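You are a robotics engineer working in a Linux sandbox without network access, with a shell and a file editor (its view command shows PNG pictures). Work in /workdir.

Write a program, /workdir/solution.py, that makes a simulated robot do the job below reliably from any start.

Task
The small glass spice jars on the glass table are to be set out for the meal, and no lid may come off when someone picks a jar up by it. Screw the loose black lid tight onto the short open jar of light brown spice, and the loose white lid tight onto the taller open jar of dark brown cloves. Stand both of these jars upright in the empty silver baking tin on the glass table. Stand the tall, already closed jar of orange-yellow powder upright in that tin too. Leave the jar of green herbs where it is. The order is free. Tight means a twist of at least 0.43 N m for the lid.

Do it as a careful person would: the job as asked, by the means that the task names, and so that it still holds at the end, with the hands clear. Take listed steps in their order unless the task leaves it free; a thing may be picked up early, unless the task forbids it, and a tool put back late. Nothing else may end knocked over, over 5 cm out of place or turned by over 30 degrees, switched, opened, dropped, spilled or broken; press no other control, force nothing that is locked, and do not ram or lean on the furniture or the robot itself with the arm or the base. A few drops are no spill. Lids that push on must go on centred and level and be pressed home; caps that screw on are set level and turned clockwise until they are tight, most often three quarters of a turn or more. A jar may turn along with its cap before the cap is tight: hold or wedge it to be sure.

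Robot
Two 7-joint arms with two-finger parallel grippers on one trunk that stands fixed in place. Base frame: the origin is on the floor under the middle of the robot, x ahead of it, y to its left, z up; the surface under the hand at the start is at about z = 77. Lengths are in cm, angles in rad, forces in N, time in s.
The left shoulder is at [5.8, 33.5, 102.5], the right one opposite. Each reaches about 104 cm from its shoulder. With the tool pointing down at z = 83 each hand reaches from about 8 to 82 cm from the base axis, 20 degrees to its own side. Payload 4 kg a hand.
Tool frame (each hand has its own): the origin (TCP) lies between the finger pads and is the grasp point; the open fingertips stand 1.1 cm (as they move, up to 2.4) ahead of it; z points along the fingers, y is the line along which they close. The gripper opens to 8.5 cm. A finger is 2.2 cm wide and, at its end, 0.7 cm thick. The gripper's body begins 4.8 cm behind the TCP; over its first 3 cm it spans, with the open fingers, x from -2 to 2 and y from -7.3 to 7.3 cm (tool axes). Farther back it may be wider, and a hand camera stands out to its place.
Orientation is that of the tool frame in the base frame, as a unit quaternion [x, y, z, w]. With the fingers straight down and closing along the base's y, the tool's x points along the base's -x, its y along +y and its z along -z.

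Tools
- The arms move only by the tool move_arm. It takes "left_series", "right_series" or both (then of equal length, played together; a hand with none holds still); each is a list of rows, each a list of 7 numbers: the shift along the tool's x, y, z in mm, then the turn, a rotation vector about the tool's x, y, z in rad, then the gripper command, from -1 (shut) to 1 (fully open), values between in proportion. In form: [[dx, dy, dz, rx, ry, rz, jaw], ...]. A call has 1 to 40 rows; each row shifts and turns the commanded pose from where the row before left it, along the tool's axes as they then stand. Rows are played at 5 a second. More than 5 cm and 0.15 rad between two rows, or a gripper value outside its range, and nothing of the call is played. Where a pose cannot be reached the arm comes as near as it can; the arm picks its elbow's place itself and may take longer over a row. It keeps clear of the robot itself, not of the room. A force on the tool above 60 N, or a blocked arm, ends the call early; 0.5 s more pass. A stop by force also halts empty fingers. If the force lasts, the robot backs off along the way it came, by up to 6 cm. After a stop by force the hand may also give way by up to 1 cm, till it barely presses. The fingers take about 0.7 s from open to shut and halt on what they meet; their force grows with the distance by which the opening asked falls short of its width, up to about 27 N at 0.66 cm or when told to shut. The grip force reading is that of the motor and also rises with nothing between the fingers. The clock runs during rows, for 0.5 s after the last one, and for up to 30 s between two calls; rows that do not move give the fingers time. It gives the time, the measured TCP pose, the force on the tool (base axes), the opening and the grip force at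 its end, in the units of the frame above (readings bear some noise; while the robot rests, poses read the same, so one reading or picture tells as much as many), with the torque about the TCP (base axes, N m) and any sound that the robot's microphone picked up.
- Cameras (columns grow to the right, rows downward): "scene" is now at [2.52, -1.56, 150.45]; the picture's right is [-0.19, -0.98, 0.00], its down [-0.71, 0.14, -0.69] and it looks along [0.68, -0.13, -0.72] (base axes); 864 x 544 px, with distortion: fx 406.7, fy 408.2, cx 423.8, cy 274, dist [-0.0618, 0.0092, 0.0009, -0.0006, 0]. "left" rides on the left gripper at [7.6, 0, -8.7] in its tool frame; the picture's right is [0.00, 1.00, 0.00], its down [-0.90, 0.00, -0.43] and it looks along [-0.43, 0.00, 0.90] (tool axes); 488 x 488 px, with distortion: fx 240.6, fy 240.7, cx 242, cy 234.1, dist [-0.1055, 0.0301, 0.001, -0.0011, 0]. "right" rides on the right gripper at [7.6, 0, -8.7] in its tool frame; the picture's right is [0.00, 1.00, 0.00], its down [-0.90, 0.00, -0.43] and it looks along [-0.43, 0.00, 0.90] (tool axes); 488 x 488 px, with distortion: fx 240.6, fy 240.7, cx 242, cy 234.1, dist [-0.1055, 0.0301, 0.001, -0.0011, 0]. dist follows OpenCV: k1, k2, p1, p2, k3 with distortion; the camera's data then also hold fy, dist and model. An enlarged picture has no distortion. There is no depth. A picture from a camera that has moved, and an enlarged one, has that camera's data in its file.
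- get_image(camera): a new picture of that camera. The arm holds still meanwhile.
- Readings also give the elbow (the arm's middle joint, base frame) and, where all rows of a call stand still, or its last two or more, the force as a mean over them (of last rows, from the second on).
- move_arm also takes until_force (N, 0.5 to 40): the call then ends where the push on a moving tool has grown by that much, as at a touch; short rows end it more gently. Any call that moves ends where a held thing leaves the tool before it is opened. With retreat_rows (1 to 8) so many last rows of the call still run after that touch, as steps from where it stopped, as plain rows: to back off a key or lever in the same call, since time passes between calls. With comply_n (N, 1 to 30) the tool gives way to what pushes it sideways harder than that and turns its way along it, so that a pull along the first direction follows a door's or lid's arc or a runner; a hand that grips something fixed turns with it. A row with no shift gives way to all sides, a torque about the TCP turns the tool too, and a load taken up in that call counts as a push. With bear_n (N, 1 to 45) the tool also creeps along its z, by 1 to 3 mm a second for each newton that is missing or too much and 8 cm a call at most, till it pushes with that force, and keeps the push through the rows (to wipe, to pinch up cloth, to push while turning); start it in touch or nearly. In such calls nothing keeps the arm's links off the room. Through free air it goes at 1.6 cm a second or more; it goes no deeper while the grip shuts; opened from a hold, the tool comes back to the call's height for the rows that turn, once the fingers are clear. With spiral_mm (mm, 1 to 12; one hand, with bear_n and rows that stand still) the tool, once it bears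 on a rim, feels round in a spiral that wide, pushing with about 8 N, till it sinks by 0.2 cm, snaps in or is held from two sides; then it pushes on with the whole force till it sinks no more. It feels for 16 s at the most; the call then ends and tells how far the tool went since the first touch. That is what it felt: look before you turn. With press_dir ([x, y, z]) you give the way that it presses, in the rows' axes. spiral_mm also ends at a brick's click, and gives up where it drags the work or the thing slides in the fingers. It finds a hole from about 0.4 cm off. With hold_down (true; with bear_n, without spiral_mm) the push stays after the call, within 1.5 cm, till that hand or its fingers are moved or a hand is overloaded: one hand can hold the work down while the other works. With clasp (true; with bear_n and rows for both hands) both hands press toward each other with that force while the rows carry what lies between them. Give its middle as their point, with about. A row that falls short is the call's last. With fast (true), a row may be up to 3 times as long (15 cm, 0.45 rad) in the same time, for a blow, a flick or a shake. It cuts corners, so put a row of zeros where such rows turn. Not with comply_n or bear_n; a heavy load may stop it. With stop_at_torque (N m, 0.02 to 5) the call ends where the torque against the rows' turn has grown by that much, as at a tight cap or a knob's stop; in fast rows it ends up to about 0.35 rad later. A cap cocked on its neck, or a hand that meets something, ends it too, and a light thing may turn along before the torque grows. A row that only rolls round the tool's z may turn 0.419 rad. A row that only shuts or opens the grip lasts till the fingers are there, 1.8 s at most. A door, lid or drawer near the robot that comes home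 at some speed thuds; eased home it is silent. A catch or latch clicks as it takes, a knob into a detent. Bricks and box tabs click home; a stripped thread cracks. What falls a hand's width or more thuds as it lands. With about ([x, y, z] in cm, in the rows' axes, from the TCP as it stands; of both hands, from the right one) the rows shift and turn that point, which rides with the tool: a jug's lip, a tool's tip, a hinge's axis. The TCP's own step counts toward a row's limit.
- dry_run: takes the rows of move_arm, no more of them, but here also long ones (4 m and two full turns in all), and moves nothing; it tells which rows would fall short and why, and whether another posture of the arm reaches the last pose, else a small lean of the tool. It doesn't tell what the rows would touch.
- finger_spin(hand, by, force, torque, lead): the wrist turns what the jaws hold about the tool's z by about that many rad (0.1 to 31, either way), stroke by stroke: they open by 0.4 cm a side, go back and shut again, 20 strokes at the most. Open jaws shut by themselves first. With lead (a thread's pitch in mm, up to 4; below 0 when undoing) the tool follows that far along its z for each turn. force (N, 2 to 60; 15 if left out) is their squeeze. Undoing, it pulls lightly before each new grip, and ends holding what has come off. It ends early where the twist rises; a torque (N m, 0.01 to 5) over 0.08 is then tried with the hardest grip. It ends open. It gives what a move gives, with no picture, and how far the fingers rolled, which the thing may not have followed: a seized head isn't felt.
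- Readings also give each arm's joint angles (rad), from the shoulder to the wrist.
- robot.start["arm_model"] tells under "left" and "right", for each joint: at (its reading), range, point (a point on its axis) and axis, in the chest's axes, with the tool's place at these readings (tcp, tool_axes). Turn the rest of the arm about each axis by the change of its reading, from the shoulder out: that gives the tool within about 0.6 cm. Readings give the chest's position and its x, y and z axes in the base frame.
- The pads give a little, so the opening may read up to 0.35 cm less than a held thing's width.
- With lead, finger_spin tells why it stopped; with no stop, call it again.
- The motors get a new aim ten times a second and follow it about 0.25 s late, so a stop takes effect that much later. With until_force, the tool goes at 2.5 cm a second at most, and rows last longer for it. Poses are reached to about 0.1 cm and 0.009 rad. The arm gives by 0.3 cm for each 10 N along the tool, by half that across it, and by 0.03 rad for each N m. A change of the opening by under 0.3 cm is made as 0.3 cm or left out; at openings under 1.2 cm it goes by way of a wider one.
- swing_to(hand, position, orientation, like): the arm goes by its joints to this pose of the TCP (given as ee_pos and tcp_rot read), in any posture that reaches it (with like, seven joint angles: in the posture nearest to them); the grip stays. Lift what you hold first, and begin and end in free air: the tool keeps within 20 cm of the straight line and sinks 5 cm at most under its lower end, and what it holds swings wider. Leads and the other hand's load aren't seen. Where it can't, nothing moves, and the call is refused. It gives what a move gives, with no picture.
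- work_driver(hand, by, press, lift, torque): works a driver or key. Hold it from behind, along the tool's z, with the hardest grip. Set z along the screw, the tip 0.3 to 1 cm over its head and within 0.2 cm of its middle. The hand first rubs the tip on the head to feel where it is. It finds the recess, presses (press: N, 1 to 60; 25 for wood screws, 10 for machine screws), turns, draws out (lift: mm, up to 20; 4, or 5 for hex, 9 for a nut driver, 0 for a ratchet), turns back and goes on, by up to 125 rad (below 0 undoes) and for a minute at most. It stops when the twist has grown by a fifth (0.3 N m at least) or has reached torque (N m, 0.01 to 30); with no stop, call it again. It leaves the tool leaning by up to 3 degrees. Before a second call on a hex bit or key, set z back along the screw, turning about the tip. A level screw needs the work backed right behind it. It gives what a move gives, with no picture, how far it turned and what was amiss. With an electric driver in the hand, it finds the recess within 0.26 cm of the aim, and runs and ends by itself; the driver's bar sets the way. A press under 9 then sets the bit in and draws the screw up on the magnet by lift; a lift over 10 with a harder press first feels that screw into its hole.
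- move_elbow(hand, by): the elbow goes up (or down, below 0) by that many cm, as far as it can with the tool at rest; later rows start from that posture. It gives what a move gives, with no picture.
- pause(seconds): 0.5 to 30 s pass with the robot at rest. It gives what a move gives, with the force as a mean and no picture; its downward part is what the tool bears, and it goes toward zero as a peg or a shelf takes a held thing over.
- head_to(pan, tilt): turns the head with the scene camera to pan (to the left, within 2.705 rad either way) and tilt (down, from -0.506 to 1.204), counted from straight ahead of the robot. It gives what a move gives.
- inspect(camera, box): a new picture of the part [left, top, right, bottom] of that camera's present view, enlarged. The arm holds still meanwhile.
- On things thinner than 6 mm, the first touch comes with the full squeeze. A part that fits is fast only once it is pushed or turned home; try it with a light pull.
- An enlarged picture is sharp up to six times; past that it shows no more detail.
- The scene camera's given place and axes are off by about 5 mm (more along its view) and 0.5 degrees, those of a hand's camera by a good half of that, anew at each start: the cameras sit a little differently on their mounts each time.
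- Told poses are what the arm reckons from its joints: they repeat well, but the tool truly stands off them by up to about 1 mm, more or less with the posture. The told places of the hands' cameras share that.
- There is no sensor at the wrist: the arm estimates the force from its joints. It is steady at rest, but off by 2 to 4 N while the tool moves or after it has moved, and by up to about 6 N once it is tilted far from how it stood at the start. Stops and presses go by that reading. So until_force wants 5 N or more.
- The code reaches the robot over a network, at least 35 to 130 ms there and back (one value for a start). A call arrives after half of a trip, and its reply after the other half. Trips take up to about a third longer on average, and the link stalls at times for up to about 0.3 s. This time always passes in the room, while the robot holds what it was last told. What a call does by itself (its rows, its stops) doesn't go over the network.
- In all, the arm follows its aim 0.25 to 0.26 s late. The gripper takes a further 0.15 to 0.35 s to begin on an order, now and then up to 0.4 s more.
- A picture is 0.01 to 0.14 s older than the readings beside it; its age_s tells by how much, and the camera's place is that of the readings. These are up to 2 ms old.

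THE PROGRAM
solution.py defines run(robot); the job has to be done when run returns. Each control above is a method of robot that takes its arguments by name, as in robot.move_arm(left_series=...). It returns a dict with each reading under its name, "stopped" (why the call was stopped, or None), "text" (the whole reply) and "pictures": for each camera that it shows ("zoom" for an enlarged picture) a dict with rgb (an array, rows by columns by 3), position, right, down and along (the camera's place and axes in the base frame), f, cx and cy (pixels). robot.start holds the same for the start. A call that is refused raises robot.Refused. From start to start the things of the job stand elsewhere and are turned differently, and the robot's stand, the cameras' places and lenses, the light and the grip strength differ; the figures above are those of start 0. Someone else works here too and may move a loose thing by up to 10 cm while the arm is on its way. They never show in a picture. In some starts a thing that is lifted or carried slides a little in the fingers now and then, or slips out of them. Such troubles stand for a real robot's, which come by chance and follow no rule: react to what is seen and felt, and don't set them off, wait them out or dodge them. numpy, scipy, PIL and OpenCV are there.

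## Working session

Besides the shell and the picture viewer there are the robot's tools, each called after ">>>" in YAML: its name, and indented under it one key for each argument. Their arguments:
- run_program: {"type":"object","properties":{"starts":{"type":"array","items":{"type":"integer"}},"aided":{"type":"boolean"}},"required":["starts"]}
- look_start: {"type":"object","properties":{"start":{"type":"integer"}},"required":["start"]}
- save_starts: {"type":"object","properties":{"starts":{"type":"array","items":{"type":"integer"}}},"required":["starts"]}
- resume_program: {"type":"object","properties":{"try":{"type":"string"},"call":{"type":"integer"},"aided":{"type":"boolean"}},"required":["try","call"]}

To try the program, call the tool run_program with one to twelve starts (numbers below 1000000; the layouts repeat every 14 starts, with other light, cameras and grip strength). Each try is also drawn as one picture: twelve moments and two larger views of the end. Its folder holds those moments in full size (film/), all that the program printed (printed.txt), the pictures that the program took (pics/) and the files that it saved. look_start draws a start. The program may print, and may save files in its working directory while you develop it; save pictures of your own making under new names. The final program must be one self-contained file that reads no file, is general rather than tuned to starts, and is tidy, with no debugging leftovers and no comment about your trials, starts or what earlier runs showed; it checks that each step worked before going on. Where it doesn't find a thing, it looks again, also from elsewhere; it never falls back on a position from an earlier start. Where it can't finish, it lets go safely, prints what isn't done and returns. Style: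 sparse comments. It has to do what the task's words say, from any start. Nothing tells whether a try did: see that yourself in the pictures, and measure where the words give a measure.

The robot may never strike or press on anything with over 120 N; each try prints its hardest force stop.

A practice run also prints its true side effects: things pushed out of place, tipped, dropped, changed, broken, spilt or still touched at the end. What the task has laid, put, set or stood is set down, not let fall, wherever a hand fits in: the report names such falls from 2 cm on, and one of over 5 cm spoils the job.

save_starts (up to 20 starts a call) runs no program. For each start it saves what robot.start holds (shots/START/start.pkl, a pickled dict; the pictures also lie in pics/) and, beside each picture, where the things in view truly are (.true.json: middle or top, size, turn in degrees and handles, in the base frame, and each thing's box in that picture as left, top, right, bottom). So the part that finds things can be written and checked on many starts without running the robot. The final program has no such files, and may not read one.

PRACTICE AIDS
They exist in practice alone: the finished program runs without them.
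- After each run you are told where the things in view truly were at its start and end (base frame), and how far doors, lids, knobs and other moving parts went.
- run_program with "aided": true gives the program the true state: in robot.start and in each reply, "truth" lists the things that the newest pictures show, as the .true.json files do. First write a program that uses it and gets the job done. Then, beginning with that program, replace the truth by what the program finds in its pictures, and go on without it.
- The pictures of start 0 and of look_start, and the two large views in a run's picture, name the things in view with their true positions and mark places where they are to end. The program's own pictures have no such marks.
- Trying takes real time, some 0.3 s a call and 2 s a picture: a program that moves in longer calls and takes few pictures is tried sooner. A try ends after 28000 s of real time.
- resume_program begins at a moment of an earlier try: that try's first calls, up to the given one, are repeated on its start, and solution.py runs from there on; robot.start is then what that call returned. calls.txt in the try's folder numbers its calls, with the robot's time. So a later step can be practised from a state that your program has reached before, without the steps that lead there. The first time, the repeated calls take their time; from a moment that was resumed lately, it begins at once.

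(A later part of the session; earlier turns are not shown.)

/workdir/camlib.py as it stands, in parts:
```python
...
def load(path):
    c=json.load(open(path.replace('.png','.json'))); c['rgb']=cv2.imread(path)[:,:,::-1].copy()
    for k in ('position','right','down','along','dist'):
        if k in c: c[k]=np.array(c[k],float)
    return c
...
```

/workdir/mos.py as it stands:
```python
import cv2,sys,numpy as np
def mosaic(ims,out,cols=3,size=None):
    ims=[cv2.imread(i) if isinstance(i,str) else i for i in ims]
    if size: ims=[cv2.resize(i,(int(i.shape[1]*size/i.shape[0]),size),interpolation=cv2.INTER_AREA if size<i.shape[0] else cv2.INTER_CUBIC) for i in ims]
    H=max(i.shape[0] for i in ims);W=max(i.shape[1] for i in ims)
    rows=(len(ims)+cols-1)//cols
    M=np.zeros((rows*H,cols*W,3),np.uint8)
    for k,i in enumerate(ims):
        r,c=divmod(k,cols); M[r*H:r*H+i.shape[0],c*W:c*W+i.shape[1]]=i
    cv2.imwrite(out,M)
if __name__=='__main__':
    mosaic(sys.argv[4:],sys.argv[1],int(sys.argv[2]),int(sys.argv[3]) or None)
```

>>> run_program:
  starts: [1,2,3,4,5,6,8,9,11,13]
  aided: true

```text
start 1: the program ran to its end; ended at 33 s after 19 calls; force stops 0; side effects: none; picture: runs/008_start1/film.png
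truly, at the start (base frame, cm): cumin jar middle [75.4, -16.8, 80.4], turned -60.0 degrees; baking tin middle [74.2, 10.6, 78.5], turned 135.0 degrees; cloves jar middle [63.7, -2.1, 81.6], turned 132.0 degrees; turmeric jar middle [59.5, -11.8, 82.6], turned 97.0 degrees; lid middle [43.8, -1.4, 77.6], turned 135.0 degrees; lid middle [63.6, -21.2, 77.6], turned 135.0 degrees
truly, at the end (base frame, cm): cumin jar middle [75.4, -16.8, 80.4], turned -60.0 degrees; baking tin middle [74.2, 10.6, 78.5], turned 135.0 degrees; cloves jar middle [63.7, -2.1, 81.6], turned 132.0 degrees; turmeric jar middle [59.5, -11.8, 82.6], turned 97.0 degrees; lid middle [63.6, -21.2, 77.6], turned 135.0 degrees; lid middle [43.8, -1.4, 77.6], turned 135.0 degrees; oregano jar middle [90.5, -8.5, 81.1], turned 135.0 degrees
 left t 3.4 aim None p [58.01, 24.04, 110.0] a [-89.8   20.12] F [-0.3, -2.4, -0.1] T [0.5, -0.05, -0.08] gap 8.51 0.1 j [-0.2   0.53 -0.32  1.06 -0.19  1.54  1.5 ] stop None 
 right t 3.4 aim None p [57.97, -26.0, 110.0] a [89.79 19.87] F [-0.9, 4.3, 0.0] T [-0.63, -0.03, -0.03] gap 8.51 0.0 j [-0.41  0.61 -0.72  1.04  0.04  1.55  1.37] stop None 
 left t 7.4 aim None p [45.03, 41.93, 108.02] a [-59.9   -0.06] F [-0.4, 0.1, -1.1] T [0.15, -0.1, -0.04] gap 8.51 0.1 j [-0.33  0.22 -0.13  1.5   0.03  1.42  1.24] stop None 
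 right t 7.4 aim None p [44.97, -44.97, 108.01] a [60.1  -0.02] F [0.2, 1.7, -0.6] T [-0.18, 0.0, 0.01] gap 8.51 0.0 j [-0.69  0.27 -0.53  1.47  0.14  1.43  1.22] stop None 
go left t 11.3 aim [63.98 -1.75 96.  ] p [63.99, -1.64, 96.06] a [-30.12  21.98] F [-0.4, -2.6, -0.6] T [0.46, -0.2, 0.12] gap 8.51 0.1 j [ 0.5   0.68 -0.08  1.23  0.08  0.85 -0.06] stop None 
go left t 14.6 aim [43.66 -0.98 96.  ] p [43.67, -0.86, 96.03] a [60.26  0.  ] F [0.5, -0.9, -1.3] T [0.4, -0.05, -0.17] gap 8.51 0.1 j [ 0.93  0.54  0.33  1.43 -0.18  1.2  -1.63] stop None 
go left t 21.0 aim [43.66 -0.98 96.  ] p [43.67, -0.95, 96.02] a [-119.84   -0.14] F [0.2, -1.2, -1.4] T [0.3, -0.05, -0.18] gap 8.51 0.0 j [ 0.48  0.58 -0.42  1.41  0.24  1.21  1.16] stop None 
go left t 24.3 aim [ 59.33 -12.    96.  ] p [59.35, -12.04, 95.99] a [-29.86  21.84] F [0.2, -0.4, -0.1] T [0.29, 0.09, 0.03] gap 8.51 0.1 j [ 0.75  0.74  0.04  1.12  0.06  0.91 -0.23] stop None 
go left t 28.1 aim [ 45  42 108] p [44.98, 42.0, 107.99] a [-59.9    0.26] F [0.6, -1.0, -2.0] T [0.12, 0.12, -0.05] gap 8.51 0.0 j [-0.23  0.21  0.    1.51 -0.    1.42  1.28] stop None 
go right t 30.9 aim [ 75.42 -16.67  96.  ] p [75.43, -16.55, 96.03] a [20.06 24.76] F [0.5, 1.7, 0.6] T [-0.36, 0.19, 0.02] gap 8.51 0.0 j [ 0.06  0.77 -0.3   1.12  0.21  0.85  0.01] stop None 
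go right t 32.5 aim [ 63.15 -21.02  96.  ] p [63.16, -21.04, 96.07] a [19.81  0.27] F [0.6, 0.0, -2.0] T [-0.02, 0.12, 0.1] gap 8.51 0.1 j [ 0.07  0.74 -0.28  1.07  0.19  1.35  0.02] stop None

start 2: the program ran to its end; ended at 42 s after 21 calls; force stops 0; side effects: none; picture: runs/008_start2/film.png
truly, at the start (base frame, cm): cumin jar middle [70.2, -17.7, 80.4], turned 56.0 degrees; baking tin middle [74.2, 3.5, 78.5], turned 135.0 degrees; cloves jar middle [47.5, 4.4, 81.6], turned 76.0 degrees; turmeric jar middle [52.8, -11.3, 82.6], turned -165.0 degrees; lid middle [63.6, -28.3, 77.6], turned 135.0 degrees; lid middle [43.8, -8.5, 77.6], turned 135.0 degrees
truly, at the end (base frame, cm): cumin jar middle [70.2, -17.7, 80.4], turned 56.0 degrees; baking tin middle [74.2, 3.5, 78.5], turned 135.0 degrees; cloves jar middle [47.5, 4.4, 81.6], turned 76.0 degrees; turmeric jar middle [52.8, -11.3, 82.6], turned -165.0 degrees; lid middle [63.6, -28.3, 77.6], turned 135.0 degrees; lid middle [43.8, -8.5, 77.6], turned 135.0 degrees; oregano jar middle [90.5, -15.6, 81.1], turned 135.0 degrees
 left t 3.2 aim None p [57.98, 24.05, 109.92] a [-89.96  19.95] F [-1.9, 0.7, 0.6] T [-0.19, -0.13, 0.05] gap 8.51 0.1 j [-0.18  0.53 -0.28  1.05 -0.2   1.56  1.5 ] stop None 
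 right t 3.2 aim None p [57.99, -26.03, 110.0] a [90.   19.88] F [-0.1, -1.9, -2.3] T [0.33, 0.14, -0.26] gap 8.51 0.0 j [-0.49  0.66 -0.93  1.03  0.18  1.56  1.28] stop None 
 left t 7.0 aim None p [44.99, 41.96, 108.01] a [-59.75   0.06] F [1.4, -1.4, 0.5] T [-0.01, 0.21, -0.03] gap 8.51 0.1 j [-0.3   0.22 -0.09  1.5   0.02  1.42  1.25] stop None 
 right t 7.0 aim None p [45.0, -45.03, 107.96] a [60.    0.21] F [0.8, -1.8, -2.2] T [0.42, 0.19, 0.0] gap 8.51 0.1 j [-0.87  0.33 -0.8   1.46  0.23  1.45  1.12] stop None 
go left t 11.0 aim [47.4   4.49 96.  ] p [47.43, 4.38, 95.94] a [60.1   0.07] F [-0.1, 0.1, -0.8] T [-0.09, -0.03, -0.09] gap 8.51 0.1 j [ 0.65  0.53  0.08  1.42 -0.04  1.19 -1.62] stop None 
go left t 16.8 aim [47.4   4.49 96.  ] p [47.45, 4.43, 95.93] a [-119.74   -0.16] F [0.2, 1.2, 0.3] T [-0.33, 0.08, 0.01] gap 8.51 0.0 j [ 0.22  0.62 -0.67  1.41  0.39  1.24  1.17] stop None 
go left t 23.2 aim [43.73 -8.86 96.  ] p [43.8, -8.93, 95.95] a [60.    0.06] F [0.0, -0.3, 0.5] T [-0.2, -0.02, -0.01] gap 8.51 0.0 j [ 0.9   0.67  0.12  1.18 -0.08  1.3  -1.83] stop None 
go left t 28.8 aim [43.73 -8.86 96.  ] p [43.79, -8.89, 95.93] a [-119.9    -0.04] F [-0.7, -0.8, 0.7] T [-0.07, 0.05, -0.09] gap 8.51 0.0 j [ 0.54  0.75 -0.62  1.16  0.42  1.35  0.98] stop None 
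go left t 32.1 aim [ 53.24 -11.5   96.  ] p [53.33, -11.46, 95.88] a [-29.79  22.11] F [-2.0, 0.1, 1.0] T [-0.1, -0.24, 0.15] gap 8.51 0.1 j [ 0.7   0.64 -0.17  1.33  0.29  0.83 -0.46] stop None 
go left t 36.3 aim [ 45  42 108] p [45.07, 41.88, 107.93] a [-60.     0.06] F [-1.6, -1.3, 0.7] T [0.15, -0.25, 0.0] gap 8.51 0.1 j [-0.41  0.23 -0.23  1.5   0.05  1.42  1.22] stop None 
go right t 39.6 aim [ 69.86 -17.79  96.  ] p [69.82, -17.91, 96.05] a [20.09 25.13] F [-0.3, -1.5, -0.5] T [0.4, 0.08, -0.18] gap 8.51 0.0 j [-0.07  0.66 -0.47  1.38  0.36  0.74 -0.12] stop None 
go right t 41.8 aim [ 63.16 -28.59  96.  ] p [63.15, -28.54, 95.97] a [20.04  0.09] F [-0.3, -1.4, -0.2] T [0.27, 0.11, -0.26] gap 8.51 0.1 j [-0.14  0.74 -0.45  1.12  0.31  1.34  0.07] stop None

start 3: the program ran to its end; ended at 42 s after 21 calls; force stops 0; side effects: none; picture: runs/008_start3/film.png
truly, at the start (base frame, cm): cumin jar middle [72.8, -14.2, 80.4], turned -126.0 degrees; baking tin middle [74.2, 10.6, 78.5], turned 135.0 degrees; cloves jar middle [57.5, 8.0, 81.6], turned -109.0 degrees; turmeric jar middle [60.3, -13.2, 82.6], turned -139.0 degrees; lid middle [63.6, -21.2, 77.6], turned 135.0 degrees; lid middle [43.8, -1.4, 77.6], turned 135.0 degrees
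truly, at the end (base frame, cm): cumin jar middle [72.8, -14.2, 80.4], turned -126.0 degrees; baking tin middle [74.2, 10.6, 78.5], turned 135.0 degrees; cloves jar middle [57.5, 8.0, 81.6], turned -109.0 degrees; turmeric jar middle [60.3, -13.2, 82.6], turned -139.0 degrees; lid middle [63.6, -21.2, 77.6], turned 135.0 degrees; oregano jar middle [90.5, -8.5, 81.1], turned 135.0 degrees; lid middle [43.8, -1.4, 77.6], turned 135.0 degrees
 left t 3.3 aim None p [58.0, 24.07, 109.95] a [-89.93  19.95] F [0.0, -0.7, 1.1] T [0.13, 0.0, 0.02] gap 8.52 0.0 j [ 0.04  0.51  0.14  1.07 -0.42  1.6   1.65] stop None 
 right t 3.3 aim None p [57.99, -25.99, 110.07] a [89.75 20.11] F [0.9, 0.6, -1.2] T [-0.14, 0.26, -0.02] gap 8.52 0.1 j [-0.37  0.58 -0.6   1.04 -0.03  1.55  1.42] stop None 
 left t 7.2 aim None p [44.97, 42.0, 107.98] a [-59.75  -0.2 ] F [-0.9, -0.8, 0.0] T [0.14, -0.17, 0.06] gap 8.52 0.1 j [ 0.06  0.22  0.36  1.51 -0.07  1.43  1.36] stop None 
 right t 7.2 aim None p [45.0, -45.07, 108.01] a [60.1   0.11] F [0.6, 1.6, -0.3] T [-0.28, 0.08, 0.02] gap 8.52 0.2 j [-0.6   0.26 -0.4   1.47  0.1   1.44  1.25] stop None 
go left t 11.2 aim [57.08  7.96 96.  ] p [57.05, 7.94, 95.93] a [60.1   0.07] F [-1.1, 0.7, 1.2] T [-0.02, -0.05, 0.13] gap 8.52 0.0 j [ 0.76  0.73  0.63  1.16 -0.41  1.38 -1.23] stop None 
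go left t 17.0 aim [57.08  7.96 96.  ] p [57.12, 8.04, 95.88] a [-120.25   -0.06] F [-1.5, -1.3, 0.3] T [0.16, -0.35, 0.1] gap 8.52 0.1 j [ 0.39  0.69 -0.13  1.15  0.09  1.31  1.59] stop None 
go left t 22.8 aim [43.9  -0.91 96.  ] p [43.85, -0.91, 95.95] a [60.1  -0.21] F [-0.4, -0.3, 0.7] T [0.17, 0.0, -0.09] gap 8.52 0.1 j [ 1.1   0.58  0.62  1.43 -0.35  1.24 -1.49] stop None 
go left t 28.6 aim [43.9  -0.91 96.  ] p [43.89, -0.85, 95.88] a [-119.74   -0.06] F [-2.3, -0.4, 1.2] T [0.09, -0.45, -0.07] gap 8.52 0.0 j [ 0.64  0.55 -0.14  1.41  0.07  1.19  1.3 ] stop None 
go left t 32.0 aim [ 60.13 -13.16  96.  ] p [60.17, -13.1, 95.94] a [-29.74  21.7 ] F [-1.0, 0.5, 0.8] T [-0.11, -0.01, 0.05] gap 8.52 0.0 j [ 0.88  0.78  0.31  1.06 -0.18  0.96 -0.1 ] stop None 
go left t 35.9 aim [ 45  42 108] p [44.96, 42.05, 107.95] a [-60.     0.02] F [-0.5, -0.8, 0.0] T [0.14, -0.15, 0.07] gap 8.52 0.1 j [ 0.01  0.22  0.3   1.51 -0.07  1.43  1.35] stop None 
go right t 39.5 aim [ 72.95 -14.08  96.  ] p [72.93, -14.25, 96.09] a [20.13 24.96] F [0.5, 1.5, 0.5] T [-0.11, 0.19, -0.14] gap 8.52 0.1 j [ 0.15  0.7  -0.19  1.22  0.13  0.79  0.01] stop None 
go right t 41.8 aim [ 64.08 -21.26  96.  ] p [64.07, -21.24, 95.93] a [20.15 -0.13] F [0.9, 0.6, 0.8] T [-0.09, 0.03, 0.12] gap 8.52 0.1 j [ 0.12  0.76 -0.17  1.03  0.12  1.37  0.08] stop None

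start 4: the program ran to its end; ended at 44 s after 21 calls; force stops 0; side effects: none; picture: runs/008_start4/film.png
truly, at the start (base frame, cm): cumin jar middle [65.2, -12.3, 80.4], turned 178.0 degrees; baking tin middle [74.2, 10.6, 78.5], turned 135.0 degrees; cloves jar middle [51.3, 15.9, 81.6], turned -172.0 degrees; turmeric jar middle [52.5, -8.0, 82.6], turned 18.0 degrees; lid middle [43.8, -1.4, 77.6], turned 135.0 degrees; lid middle [63.6, -21.2, 77.6], turned 135.0 degrees
truly, at the end (base frame, cm): cumin jar middle [65.2, -12.3, 80.4], turned 178.0 degrees; baking tin middle [74.2, 10.6, 78.5], turned 135.0 degrees; cloves jar middle [51.3, 15.9, 81.6], turned -172.0 degrees; turmeric jar middle [52.5, -8.0, 82.6], turned 18.0 degrees; lid middle [63.6, -21.2, 77.6], turned 135.0 degrees; oregano jar middle [90.5, -8.5, 81.1], turned 135.0 degrees; lid middle [43.8, -1.4, 77.6], turned 135.0 degrees
 left t 3.2 aim None p [58.02, 24.05, 109.97] a [-90.22  20.04] F [0.2, -1.2, 1.6] T [0.23, 0.01, 0.05] gap 8.51 0.0 j [-0.3   0.57 -0.55  1.04 -0.06  1.55  1.41] stop None 
 right t 3.2 aim None p [58.02, -26.03, 110.0] a [89.85 20.28] F [1.5, 0.2, 1.1] T [-0.28, 0.19, 0.05] gap 8.51 0.1 j [-0.27  0.55 -0.39  1.05 -0.16  1.56  1.51] stop None 
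 left t 7.4 aim None p [45.06, 41.99, 107.9] a [-60.1   0.1] F [0.5, -1.7, 0.3] T [0.24, 0.1, 0.06] gap 8.51 0.1 j [-0.5   0.24 -0.35  1.5   0.08  1.42  1.2 ] stop None 
 right t 7.4 aim None p [45.0, -45.01, 108.0] a [59.9  0.1] F [0.9, 0.9, 0.7] T [-0.12, 0.03, 0.07] gap 8.51 0.1 j [-0.44  0.24 -0.18  1.48  0.04  1.43  1.3 ] stop None 
go left t 12.2 aim [51.04 15.67 96.  ] p [51.02, 15.68, 96.02] a [59.75  0.26] F [0.7, 0.1, 0.9] T [-0.01, 0.09, -0.08] gap 8.51 0.1 j [ 0.33  0.48 -0.05  1.51  0.03  1.15 -1.44] stop None 
go left t 17.9 aim [51.04 15.67 96.  ] p [51.07, 15.72, 95.99] a [-119.9    -0.14] F [-0.6, -1.3, 0.4] T [0.19, 0.07, -0.01] gap 8.51 0.1 j [-0.14  0.63 -0.85  1.49  0.48  1.24  1.32] stop None 
go left t 23.6 aim [43.61 -1.36 96.  ] p [43.63, -1.4, 96.01] a [60.   -0.02] F [0.8, 0.6, 1.4] T [0.09, 0.1, 0.06] gap 8.51 0.1 j [ 0.7   0.54 -0.06  1.41  0.04  1.19 -1.81] stop None 
go left t 29.5 aim [43.61 -1.36 96.  ] p [43.66, -1.35, 95.94] a [-119.9    0.1] F [1.0, 0.2, 1.6] T [0.11, 0.19, 0.06] gap 8.51 0.0 j [ 0.27  0.69 -0.85  1.39  0.52  1.29  0.95] stop None 
go left t 35.3 aim [52.09 -7.85 96.  ] p [52.14, -7.85, 95.98] a [59.9  -0.26] F [2.1, 0.2, 0.2] T [-0.08, 0.36, 0.05] gap 8.51 0.0 j [ 0.7   0.81 -0.05  0.91  0.03  1.42 -1.78] stop None 
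go left t 40.3 aim [ 45  42 108] p [45.07, 41.93, 107.97] a [-60.     0.02] F [0.5, -0.3, 2.5] T [0.06, 0.11, -0.01] gap 8.51 0.0 j [-0.49  0.24 -0.34  1.49  0.08  1.43  1.2 ] stop None 
go right t 42.9 aim [ 65.21 -12.77  96.  ] p [65.25, -12.75, 96.09] a [19.81 -0.06] F [0.3, 0.5, 0.5] T [-0.16, -0.18, -0.11] gap 8.51 0.1 j [ 0.3   0.85 -0.09  0.84  0.07  1.46 -0.02] stop None 
go right t 44.2 aim [ 63.97 -21.17  96.  ] p [63.93, -21.14, 96.08] a [20.04  0.21] F [0.7, 0.9, -0.5] T [-0.28, 0.05, -0.14] gap 8.51 0.2 j [ 0.15  0.74 -0.1   1.04  0.07  1.36  0.11] stop None

start 5: the program ran to its end; ended at 44 s after 21 calls; force stops 0; side effects: none; picture: runs/008_start5/film.png
truly, at the start (base frame, cm): cumin jar middle [70.3, -8.1, 80.4], turned -104.0 degrees; baking tin middle [74.2, 10.6, 78.5], turned 135.0 degrees; cloves jar middle [48.8, 12.3, 81.6], turned 67.0 degrees; turmeric jar middle [54.0, 1.8, 82.6], turned 34.0 degrees; lid middle [43.8, -1.4, 77.6], turned 135.0 degrees; lid middle [63.6, -21.2, 77.6], turned 135.0 degrees
truly, at the end (base frame, cm): cumin jar middle [70.3, -8.1, 80.4], turned -104.0 degrees; baking tin middle [74.2, 10.6, 78.5], turned 135.0 degrees; cloves jar middle [48.8, 12.3, 81.6], turned 67.0 degrees; turmeric jar middle [54.0, 1.8, 82.6], turned 34.0 degrees; lid middle [63.6, -21.2, 77.6], turned 135.0 degrees; lid middle [43.8, -1.4, 77.6], turned 135.0 degrees; oregano jar middle [90.5, -8.5, 81.1], turned 135.0 degrees
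 left t 3.2 aim None p [57.98, 24.0, 110.06] a [-89.96  20.11] F [-3.4, -1.4, 1.2] T [0.03, -0.11, 0.12] gap 8.53 0.1 j [-0.47  0.68 -0.99  1.03  0.23  1.56  1.22] stop None 
 right t 3.2 aim None p [58.01, -26.02, 109.95] a [90.12 19.79] F [0.0, -0.1, 0.6] T [0.04, 0.11, 0.06] gap 8.53 0.1 j [-0.27  0.55 -0.4   1.04 -0.14  1.56  1.5 ] stop None 
 left t 7.1 aim None p [44.97, 41.99, 108.04] a [-60.26  -0.06] F [0.3, -0.7, 0.0] T [0.06, 0.29, 0.1] gap 8.53 0.1 j [-0.84  0.31 -0.84  1.49  0.24  1.45  1.04] stop None 
 right t 7.1 aim None p [45.07, -44.92, 108.05] a [59.9 -0.2] F [1.0, -0.2, 0.0] T [0.16, 0.23, 0.08] gap 8.53 0.2 j [-0.45  0.24 -0.2   1.47  0.05  1.43  1.29] stop None 
go left t 11.1 aim [49.02 12.2  96.  ] p [49.04, 12.14, 95.91] a [59.9   0.11] F [-0.1, 0.0, -0.5] T [0.05, 0.27, 0.37] gap 8.53 0.0 j [ 0.19  0.52 -0.41  1.51  0.21  1.17 -1.68] stop None 
go left t 16.7 aim [49.02 12.2  96.  ] p [49.02, 12.24, 95.98] a [-120.25    0.11] F [0.3, -1.8, 0.1] T [0.13, 0.35, 0.06] gap 8.53 0.1 j [-0.19  0.77 -1.19  1.5   0.72  1.35  1.05] stop None 
go left t 22.4 aim [43.38 -1.03 96.  ] p [43.29, -1.05, 95.97] a [60.1 -0.1] F [0.3, 0.6, -1.4] T [-0.09, 0.51, -0.13] gap 8.53 0.1 j [ 0.51  0.56 -0.38  1.41  0.21  1.2  -1.96] stop None 
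go left t 28.0 aim [43.38 -1.03 96.  ] p [43.3, -1.07, 95.99] a [-120.15    0.11] F [-0.4, -1.7, -0.4] T [0.24, 0.35, 0.12] gap 8.53 0.1 j [ 0.16  0.8  -1.14  1.4   0.73  1.39  0.79] stop None 
go left t 33.6 aim [53.54  1.33 96.  ] p [53.49, 1.36, 95.97] a [60.1  -0.16] F [-2.4, -1.1, 0.6] T [0.02, -0.16, 0.15] gap 8.53 0.1 j [ 0.41  0.72 -0.35  1.13  0.23  1.33 -1.79] stop None 
go left t 37.6 aim [ 45  42 108] p [44.96, 42.04, 108.07] a [-60.26   0.26] F [-0.2, -1.4, -1.6] T [0.18, 0.24, -0.16] gap 8.53 0.1 j [-0.9   0.33 -0.92  1.48  0.26  1.45  1.02] stop None 
go right t 41.4 aim [70.39 -7.69 96.  ] p [70.42, -7.85, 96.05] a [20.04 24.74] F [1.0, 1.4, 2.4] T [-0.18, 0.44, -0.06] gap 8.53 0.0 j [ 0.35  0.69 -0.05  1.23  0.06  0.79 -0.07] stop None 
go right t 43.6 aim [ 63.32 -21.31  96.  ] p [63.31, -21.25, 95.95] a [20.04 -0.36] F [-0.8, 0.3, 0.4] T [0.1, -0.04, 0.02] gap 8.53 0.0 j [ 0.17  0.73 -0.06  1.06  0.04  1.35  0.12] stop None

start 6: the program ran to its end; ended at 41 s after 21 calls; force stops 0; side effects: none; picture: runs/008_start6/film.png
truly, at the start (base frame, cm): cumin jar middle [72.6, -10.8, 80.4], turned 11.0 degrees; baking tin middle [77.8, 7.1, 78.5], turned 135.0 degrees; cloves jar middle [46.8, 4.5, 81.6], turned 134.0 degrees; turmeric jar middle [57.1, -10.3, 82.6], turned -22.0 degrees; lid middle [47.4, -5.0, 77.6], turned 135.0 degrees; lid middle [67.2, -24.7, 77.6], turned 135.0 degrees
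truly, at the end (base frame, cm): cumin jar middle [72.6, -10.8, 80.4], turned 11.0 degrees; baking tin middle [77.8, 7.1, 78.5], turned 135.0 degrees; cloves jar middle [46.8, 4.5, 81.6], turned 134.0 degrees; turmeric jar middle [57.1, -10.3, 82.6], turned -22.0 degrees; lid middle [67.2, -24.7, 77.6], turned 135.0 degrees; lid middle [47.4, -5.0, 77.6], turned 135.0 degrees; oregano jar middle [94.0, -12.0, 81.1], turned 135.0 degrees
 left t 3.3 aim None p [57.98, 24.0, 110.05] a [-89.84  20.2 ] F [0.5, 0.8, -0.9] T [-0.04, -0.1, -0.01] gap 8.51 0.2 j [-0.31  0.57 -0.55  1.05 -0.07  1.54  1.41] stop None 
 right t 3.3 aim None p [58.04, -26.08, 110.0] a [89.75 19.79] F [-0.5, 2.6, -0.3] T [-0.4, -0.19, -0.12] gap 8.51 0.1 j [-0.27  0.55 -0.4   1.05 -0.14  1.56  1.5 ] stop None 
 left t 7.4 aim None p [44.96, 41.93, 107.94] a [-59.9    0.16] F [-0.1, -0.7, -1.1] T [0.05, -0.06, -0.05] gap 8.51 0.1 j [-0.5   0.23 -0.35  1.5   0.08  1.42  1.2 ] stop None 
 right t 7.4 aim None p [45.06, -45.0, 108.03] a [59.75 -0.1 ] F [-0.9, 1.5, 0.4] T [-0.17, -0.2, 0.03] gap 8.51 0.0 j [-0.45  0.24 -0.2   1.47  0.05  1.43  1.29] stop None 
go left t 11.4 aim [46.86  4.43 96.  ] p [46.83, 4.34, 95.96] a [60.1  -0.06] F [1.4, 1.6, 0.0] T [-0.18, 0.25, -0.15] gap 8.51 0.0 j [ 0.52  0.52 -0.14  1.45  0.07  1.18 -1.72] stop None 
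go left t 17.0 aim [46.86  4.43 96.  ] p [46.91, 4.42, 95.95] a [-120.25    0.11] F [0.9, 1.0, -0.6] T [-0.2, 0.01, -0.33] gap 8.51 0.0 j [ 0.1   0.69 -0.92  1.43  0.56  1.29  1.04] stop None 
go left t 22.7 aim [47.23 -5.17 96.  ] p [47.23, -5.21, 95.95] a [60.26 -0.1 ] F [1.4, 3.0, 0.6] T [-0.58, 0.39, -0.17] gap 8.51 0.0 j [ 0.69  0.67 -0.1   1.18  0.06  1.29 -1.84] stop None 
go left t 28.4 aim [47.23 -5.17 96.  ] p [47.22, -5.16, 95.95] a [-120.25    0.16] F [1.0, 0.2, 0.0] T [0.08, 0.22, -0.04] gap 8.51 0.1 j [ 0.36  0.81 -0.84  1.17  0.57  1.4   0.98] stop None 
go left t 31.6 aim [57.4  -9.82 96.  ] p [57.39, -9.84, 95.99] a [-29.92  22.13] F [-0.8, 0.5, -0.6] T [-0.09, -0.24, 0.12] gap 8.51 0.2 j [ 0.51  0.71 -0.42  1.25  0.47  0.89 -0.5 ] stop None 
go left t 35.3 aim [ 45  42 108] p [44.94, 41.98, 107.91] a [-60.1    0.16] F [0.7, 0.8, -1.5] T [-0.06, -0.02, -0.09] gap 8.51 0.0 j [-0.71  0.27 -0.64  1.49  0.16  1.43  1.11] stop None 
go right t 39.0 aim [ 72.5  -10.81  96.  ] p [72.47, -10.98, 96.06] a [20.   24.94] F [0.1, 1.6, -1.9] T [0.07, -0.05, -0.11] gap 8.51 0.0 j [ 0.29  0.71 -0.05  1.2   0.03  0.8   0.02] stop None 
go right t 41.2 aim [ 66.71 -24.77  96.  ] p [66.69, -24.74, 96.03] a [19.7   0.11] F [0.1, 0.2, 0.3] T [0.0, 0.01, -0.02] gap 8.51 0.1 j [ 0.12  0.8  -0.04  0.93  0.03  1.42  0.19] stop None

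start 8: the program ran to its end; ended at 40 s after 21 calls; force stops 0; side effects: none; picture: runs/008_start8/film.png
truly, at the start (base frame, cm): cumin jar middle [79.9, -8.3, 80.4], turned 11.0 degrees; baking tin middle [81.3, 10.6, 78.5], turned 135.0 degrees; cloves jar middle [53.6, 9.8, 81.6], turned 164.0 degrees; turmeric jar middle [61.2, -7.9, 82.6], turned -99.0 degrees; lid middle [50.9, -1.4, 77.6], turned 135.0 degrees
truly, at the end (base frame, cm): cumin jar middle [79.9, -8.3, 80.4], turned 11.0 degrees; baking tin middle [81.3, 10.6, 78.5], turned 135.0 degrees; cloves jar middle [53.6, 9.8, 81.6], turned 164.0 degrees; turmeric jar middle [61.2, -7.9, 82.6], turned -99.0 degrees; lid middle [70.7, -21.2, 77.6], turned 135.0 degrees; lid middle [50.9, -1.4, 77.6], turned 135.0 degrees; oregano jar middle [97.6, -8.5, 81.1], turned 135.0 degrees
 left t 3.2 aim None p [58.1, 24.03, 109.94] a [-89.92  20.03] F [-1.9, -1.8, 0.4] T [0.15, -0.27, 0.11] gap 8.53 0.1 j [-0.36  0.59 -0.68  1.04  0.02  1.53  1.35] stop None 
 right t 3.2 aim None p [58.02, -26.07, 109.93] a [89.88 20.12] F [-0.6, 1.2, -1.6] T [-0.1, -0.1, -0.05] gap 8.53 0.1 j [-0.22  0.54 -0.29  1.04 -0.2   1.57  1.54] stop None 
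 left t 7.0 aim None p [45.03, 42.0, 107.99] a [-60.26   0.  ] F [-1.1, 0.5, 0.3] T [-0.12, -0.08, 0.09] gap 8.53 0.1 j [-0.61  0.25 -0.49  1.49  0.12  1.43  1.16] stop None 
 right t 7.0 aim None p [45.03, -45.0, 108.01] a [60.26 -0.26] F [-0.6, 0.1, 0.3] T [0.01, -0.07, -0.11] gap 8.53 0.0 j [-0.37  0.24 -0.09  1.48  0.02  1.43  1.33] stop None 
go left t 10.9 aim [53.97 10.13 96.  ] p [53.94, 10.03, 95.89] a [59.9   0.31] F [-0.3, 1.2, 1.5] T [-0.24, -0.07, 0.2] gap 8.53 0.0 j [ 0.36  0.6  -0.15  1.31  0.09  1.23 -1.56] stop None 
go left t 16.6 aim [53.97 10.13 96.  ] p [53.89, 10.07, 95.85] a [-120.25    0.06] F [0.5, -0.3, 1.1] T [0.03, 0.03, 0.08] gap 8.53 0.2 j [-0.02  0.77 -0.93  1.3   0.6   1.36  1.21] stop None 
go left t 22.2 aim [51.08 -1.16 96.  ] p [51.07, -1.18, 95.93] a [60.26 -0.12] F [-0.1, -0.4, 0.9] T [0.09, -0.04, 0.05] gap 8.53 0.0 j [ 0.58  0.68 -0.13  1.17  0.08  1.29 -1.75] stop None 
go left t 27.8 aim [51.08 -1.16 96.  ] p [51.1, -1.22, 95.85] a [-120.      0.21] F [0.2, -0.1, 1.2] T [-0.01, -0.08, 0.16] gap 8.53 0.0 j [ 0.25  0.83 -0.88  1.15  0.61  1.41  1.05] stop None 
go left t 31.0 aim [61.08 -8.03 96.  ] p [61.01, -8.11, 95.97] a [-29.92  22.13] F [-0.8, -1.0, 1.4] T [0.3, -0.07, 0.08] gap 8.53 0.0 j [ 0.44  0.75 -0.45  1.18  0.47  0.92 -0.43] stop None 
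go left t 34.6 aim [ 45  42 108] p [44.99, 42.0, 107.86] a [-60.1   0.1] F [-0.4, -0.9, 0.5] T [0.18, -0.11, 0.14] gap 8.53 0.0 j [-0.77  0.29 -0.73  1.49  0.19  1.44  1.09] stop None 
go right t 37.7 aim [79.45 -8.25 96.  ] p [79.55, -8.16, 95.98] a [19.79 24.84] F [1.1, -0.4, -0.1] T [0.0, 0.2, -0.01] gap 8.53 0.1 j [ 0.34  0.92  0.04  0.78 -0.05  1.01  0.04] stop None 
go right t 39.5 aim [ 70.48 -21.54  96.  ] p [70.53, -21.56, 96.01] a [19.91 25.08] F [0.8, 0.0, -0.4] T [0.07, 0.19, 0.03] gap 8.53 0.1 j [ 0.1   0.61 -0.04  1.39 -0.09  0.72  0.27] stop None

start 9: the program ran to its end; ended at 44 s after 21 calls; force stops 0; side effects: none; picture: runs/008_start9/film.png
truly, at the start (base frame, cm): cumin jar middle [67.2, -7.4, 80.4], turned -128.0 degrees; baking tin middle [74.2, 10.6, 78.5], turned 135.0 degrees; cloves jar middle [48.8, 9.6, 81.6], turned 28.0 degrees; turmeric jar middle [57.3, -1.3, 82.6], turned 51.0 degrees; lid middle [43.8, -1.4, 77.6], turned 135.0 degrees; lid middle [63.6, -21.2, 77.6], turned 135.0 degrees
truly, at the end (base frame, cm): cumin jar middle [67.2, -7.4, 80.4], turned -128.0 degrees; baking tin middle [74.2, 10.6, 78.5], turned 135.0 degrees; cloves jar middle [48.8, 9.6, 81.6], turned 28.0 degrees; turmeric jar middle [57.3, -1.3, 82.6], turned 51.0 degrees; lid middle [63.6, -21.2, 77.6], turned 135.0 degrees; oregano jar middle [90.5, -8.5, 81.1], turned 135.0 degrees; lid middle [43.8, -1.4, 77.6], turned 135.0 degrees
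 left t 3.2 aim None p [58.07, 24.07, 110.04] a [-89.92  20.03] F [-1.9, -1.9, -1.2] T [0.14, -0.32, 0.03] gap 8.52 0.0 j [-0.38  0.61 -0.73  1.04  0.05  1.54  1.33] stop None 
 right t 3.2 aim None p [57.98, -26.1, 109.99] a [89.88 19.96] F [1.0, -0.9, 1.0] T [0.14, 0.33, 0.02] gap 8.52 0.1 j [-0.4   0.6  -0.69  1.03  0.02  1.56  1.39] stop None 
 left t 7.0 aim None p [45.0, 42.01, 108.01] a [-60.1    0.31] F [-0.4, -1.0, 0.4] T [0.25, -0.03, 0.16] gap 8.52 0.1 j [-0.65  0.26 -0.54  1.49  0.13  1.43  1.15] stop None 
 right t 7.0 aim None p [44.96, -45.04, 108.03] a [60.1   0.06] F [0.9, 1.0, 0.3] T [0.03, 0.2, 0.19] gap 8.52 0.1 j [-0.67  0.27 -0.49  1.47  0.13  1.44  1.23] stop None 
go left t 11.0 aim [49.21  9.49 96.  ] p [49.3, 9.42, 95.92] a [59.9   0.02] F [0.7, 0.6, -0.5] T [-0.11, 0.11, 0.02] gap 8.52 0.1 j [ 0.36  0.52 -0.22  1.46  0.12  1.18 -1.64] stop None 
go left t 16.8 aim [49.21  9.49 96.  ] p [49.26, 9.46, 95.97] a [-120.      0.11] F [-0.7, -0.9, -1.2] T [0.21, -0.1, 0.11] gap 8.52 0.1 j [-0.06  0.72 -1.02  1.45  0.62  1.31  1.09] stop None 
go left t 22.6 aim [43.31 -0.96 96.  ] p [43.33, -0.98, 95.99] a [60.   -0.06] F [-0.6, -0.1, -0.4] T [0.06, 0.02, -0.13] gap 8.52 0.0 j [ 0.6   0.55 -0.22  1.42  0.12  1.19 -1.88] stop None 
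go left t 28.4 aim [43.31 -0.96 96.  ] p [43.32, -0.98, 95.95] a [-120.1     0.06] F [0.3, -1.7, 0.0] T [0.3, -0.03, -0.11] gap 8.52 0.1 j [ 0.2   0.74 -1.01  1.4   0.63  1.33  0.86] stop None 
go left t 34.3 aim [56.88 -0.84 96.  ] p [56.86, -0.94, 95.91] a [60.26  0.06] F [-1.0, 0.3, -0.2] T [-0.13, -0.06, -0.02] gap 8.52 0.0 j [ 0.5   0.81 -0.2   0.92  0.15  1.42 -1.72] stop None 
go left t 38.6 aim [ 45  42 108] p [45.03, 41.98, 108.0] a [-59.9  -0.1] F [-1.1, 0.1, -1.7] T [0.05, -0.08, 0.02] gap 8.52 0.0 j [-0.73  0.28 -0.67  1.49  0.17  1.44  1.1 ] stop None 
go right t 41.7 aim [66.96 -7.27 96.  ] p [66.96, -7.22, 96.0] a [20.  24.8] F [0.3, 0.5, -0.2] T [-0.08, 0.2, 0.15] gap 8.52 0.1 j [ 0.26  0.64 -0.26  1.36  0.28  0.74 -0.25] stop None 
go right t 43.4 aim [ 63.91 -21.68  96.  ] p [63.86, -21.65, 96.05] a [20.15 -0.11] F [0.2, 0.6, -0.6] T [-0.03, 0.18, 0.14] gap 8.52 0.1 j [ 0.07  0.76 -0.28  1.04  0.19  1.37  0.04] stop None

start 11: the program ran to its end; ended at 42 s after 21 calls; force stops 0; side effects: none; picture: runs/008_start11/film.png
truly, at the start (base frame, cm): cumin jar middle [71.1, -2.8, 80.4], turned 0.0 degrees; baking tin middle [74.2, 17.7, 78.5], turned 135.0 degrees; cloves jar middle [56.1, 26.0, 81.6], turned 5.0 degrees; turmeric jar middle [61.1, 2.7, 82.6], turned -63.0 degrees; lid middle [43.8, 5.7, 77.6], turned 135.0 degrees; lid middle [63.6, -14.1, 77.6], turned 135.0 degrees
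truly, at the end (base frame, cm): cumin jar middle [71.1, -2.8, 80.4], turned 0.0 degrees; baking tin middle [74.2, 17.7, 78.5], turned 135.0 degrees; cloves jar middle [56.1, 26.0, 81.6], turned 5.0 degrees; turmeric jar middle [61.1, 2.7, 82.6], turned -63.0 degrees; lid middle [63.6, -14.1, 77.6], turned 135.0 degrees; lid middle [43.8, 5.7, 77.6], turned 135.0 degrees; oregano jar middle [90.5, -1.4, 81.1], turned 135.0 degrees
 left t 3.3 aim None p [58.02, 24.03, 110.03] a [-90.   20.2] F [0.3, 1.5, 1.6] T [-0.23, -0.04, 0.07] gap 8.52 0.1 j [-0.12  0.52 -0.17  1.06 -0.27  1.56  1.55] stop None 
 right t 3.3 aim None p [58.02, -26.07, 110.06] a [89.85 20.12] F [-1.7, -1.5, -0.2] T [0.27, -0.32, -0.04] gap 8.52 0.1 j [-0.12  0.52 -0.1   1.05 -0.3   1.59  1.61] stop None 
 left t 6.7 aim None p [44.98, 42.05, 107.97] a [-59.9    0.02] F [0.6, -0.4, 0.6] T [-0.07, -0.01, 0.13] gap 8.52 0.0 j [-0.21  0.21  0.02  1.5  -0.01  1.42  1.28] stop None 
 right t 6.7 aim None p [44.96, -44.99, 108.02] a [60.   -0.16] F [1.0, -2.5, 1.2] T [0.27, 0.1, -0.02] gap 8.52 0.0 j [-0.23  0.23  0.1   1.48 -0.02  1.43  1.37] stop None 
go left t 10.7 aim [56.02 25.81 96.  ] p [56.01, 25.82, 95.93] a [60.41 -0.24] F [-0.1, 0.2, 0.1] T [-0.18, 0.1, 0.05] gap 8.52 0.0 j [ 0.36  0.55  0.36  1.43 -0.2   1.21 -1.03] stop None 
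go left t 16.4 aim [56.02 25.81 96.  ] p [55.99, 25.87, 95.93] a [-119.9     0.02] F [0.9, 1.0, 1.2] T [-0.13, 0.15, 0.15] gap 8.52 0.0 j [-0.11  0.57 -0.42  1.42  0.24  1.2   1.76] stop None 
go left t 22.0 aim [43.47  6.03 96.  ] p [43.48, 6.01, 95.92] a [60.1   0.04] F [-0.1, -0.4, 0.8] T [0.02, -0.08, 0.08] gap 8.52 0.0 j [ 0.79  0.44  0.25  1.59 -0.12  1.12 -1.56] stop None 
go left t 27.7 aim [43.47  6.03 96.  ] p [43.51, 6.02, 95.9] a [-120.16   -0.2 ] F [-0.5, 0.6, 1.3] T [-0.11, -0.01, 0.08] gap 8.52 0.1 j [ 0.31  0.49 -0.47  1.57  0.24  1.14  1.26] stop None 
go left t 33.3 aim [60.99  2.87 96.  ] p [60.94, 2.9, 95.81] a [60.26  0.06] F [-0.3, 0.3, 0.9] T [-0.24, -0.06, 0.09] gap 8.52 0.0 j [ 0.61  0.85  0.29  0.85 -0.22  1.47 -1.44] stop None 
go left t 37.4 aim [ 45  42 108] p [44.92, 42.09, 108.01] a [-60.26   0.26] F [0.0, 0.4, 0.1] T [-0.17, 0.06, 0.09] gap 8.52 0.1 j [-0.24  0.21 -0.    1.51 -0.    1.42  1.29] stop None 
go right t 40.6 aim [70.62 -2.68 96.  ] p [70.71, -2.74, 96.07] a [19.78 24.59] F [-1.6, -2.2, -1.1] T [0.36, -0.22, 0.06] gap 8.52 0.2 j [ 0.55  0.75  0.19  1.13 -0.12  0.85 -0.03] stop None 
go right t 42.2 aim [ 63.11 -14.5   96.  ] p [63.08, -14.55, 96.01] a [20.04  0.15] F [-0.4, -3.6, 0.6] T [0.57, 0.0, 0.07] gap 8.52 0.1 j [ 0.39  0.76  0.19  1.   -0.14  1.39  0.12] stop None

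start 13: the program ran to its end; ended at 32 s after 19 calls; force stops 0; side effects: none; picture: runs/008_start13/film.png
truly, at the start (base frame, cm): cumin jar middle [82.2, -14.1, 80.4], turned 139.0 degrees; baking tin middle [81.3, 10.6, 78.5], turned 135.0 degrees; cloves jar middle [65.1, 5.2, 81.6], turned 123.0 degrees; turmeric jar middle [67.0, -9.8, 82.6], turned -92.0 degrees; lid middle [50.9, -1.4, 77.6], turned 135.0 degrees; lid middle [70.7, -21.2, 77.6], turned 135.0 degrees
truly, at the end (base frame, cm): cumin jar middle [82.2, -14.1, 80.4], turned 139.0 degrees; baking tin middle [81.3, 10.6, 78.5], turned 135.0 degrees; cloves jar middle [65.1, 5.2, 81.6], turned 123.0 degrees; turmeric jar middle [67.0, -9.8, 82.6], turned -92.0 degrees; lid middle [70.7, -21.2, 77.6], turned 135.0 degrees; lid middle [50.9, -1.4, 77.6], turned 135.0 degrees; oregano jar middle [97.6, -8.5, 81.1], turned 135.0 degrees
 left t 3.2 aim None p [58.02, 24.05, 110.03] a [-89.92  20.03] F [1.2, 0.5, -1.7] T [-0.29, 0.12, -0.13] gap 8.51 0.0 j [-0.47  0.67 -0.97  1.04  0.21  1.55  1.23] stop None 
 right t 3.2 aim None p [57.99, -25.99, 109.99] a [90.09 20.11] F [-0.7, -1.5, 0.7] T [0.21, 0.07, -0.15] gap 8.51 0.0 j [-0.28  0.55 -0.41  1.04 -0.14  1.56  1.5 ] stop None 
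 left t 6.5 aim None p [44.96, 42.05, 108.01] a [-59.84   0.1 ] F [-0.1, 0.3, -0.7] T [0.18, -0.05, -0.03] gap 8.51 0.0 j [-0.85  0.31 -0.85  1.49  0.23  1.45  1.04] stop None 
 right t 6.5 aim None p [44.97, -45.05, 108.03] a [60.    0.14] F [-1.2, -0.7, 1.9] T [0.13, -0.21, -0.08] gap 8.51 0.1 j [-0.46  0.24 -0.2   1.48  0.05  1.43  1.3 ] stop None 
go left t 9.6 aim [65.4   4.72 96.  ] p [65.32, 4.59, 95.94] a [-30.22  22.09] F [0.2, 3.3, -3.1] T [-0.54, 0.07, -0.19] gap 8.51 0.1 j [ 0.14  0.7  -0.53  1.3   0.43  0.85 -0.2 ] stop None 
go left t 12.9 aim [51.21 -1.24 96.  ] p [51.15, -1.23, 95.96] a [59.85  0.02] F [1.3, -0.2, -0.4] T [0.13, 0.27, -0.06] gap 8.51 0.1 j [ 0.57  0.69 -0.15  1.15  0.1   1.31 -1.76] stop None 
go left t 18.5 aim [51.21 -1.24 96.  ] p [51.2, -1.22, 95.98] a [-120.    -0.2] F [0.4, 1.8, -0.5] T [-0.25, 0.02, -0.05] gap 8.51 0.0 j [ 0.26  0.83 -0.87  1.14  0.61  1.42  1.06] stop None 
go left t 21.8 aim [ 66.84 -10.04  96.  ] p [66.82, -10.07, 95.99] a [-29.87  21.73] F [-0.4, 1.8, -1.7] T [-0.43, -0.01, -0.22] gap 8.51 0.0 j [ 0.46  0.92 -0.49  0.85  0.51  1.09 -0.34] stop None 
go left t 25.6 aim [ 45  42 108] p [45.01, 41.97, 108.02] a [-60.1    0.16] F [0.3, -1.3, 0.8] T [0.24, -0.06, -0.1] gap 8.51 0.1 j [-0.83  0.31 -0.82  1.49  0.22  1.45  1.06] stop None 
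go right t 29.5 aim [ 82.47 -13.98  96.  ] p [82.49, -14.09, 96.03] a [20.1  25.02] F [-1.5, -1.0, 1.1] T [-0.01, -0.07, -0.01] gap 8.51 0.1 j [ 0.2   0.96 -0.05  0.69 -0.01  1.06  0.13] stop None 
go right t 31.7 aim [ 70.61 -21.05  96.  ] p [70.58, -21.07, 96.06] a [20.21 25.02] F [0.3, -1.2, 0.4] T [0.21, 0.12, -0.05] gap 8.51 0.1 j [ 0.08  0.62 -0.11  1.38 -0.04  0.72  0.23] stop None
```

```bash
cd /workdir; ls runs/008_start1; python3 -c "
import pickle,cv2
from mos import mosaic
ims=[]
for s in (2,13):
    d=pickle.load(open(f'runs/008_start{s}/data.pkl','rb'))
    ims+=[x['pic']['rgb'][:,:,::-1] for x in d if x['tag']=='survey']
import numpy as np
rows=[np.hstack([cv2.resize(i,(int(i.shape[1]*488/i.shape[0]),488)) for i in ims[k:k+3]]) for k in (0,3)]
cv2.imwrite('pics/a.png',np.vstack(rows))
"
```

```text
calls.txt
data.pkl
film
film.png
pics
printed.txt
solution.py
```

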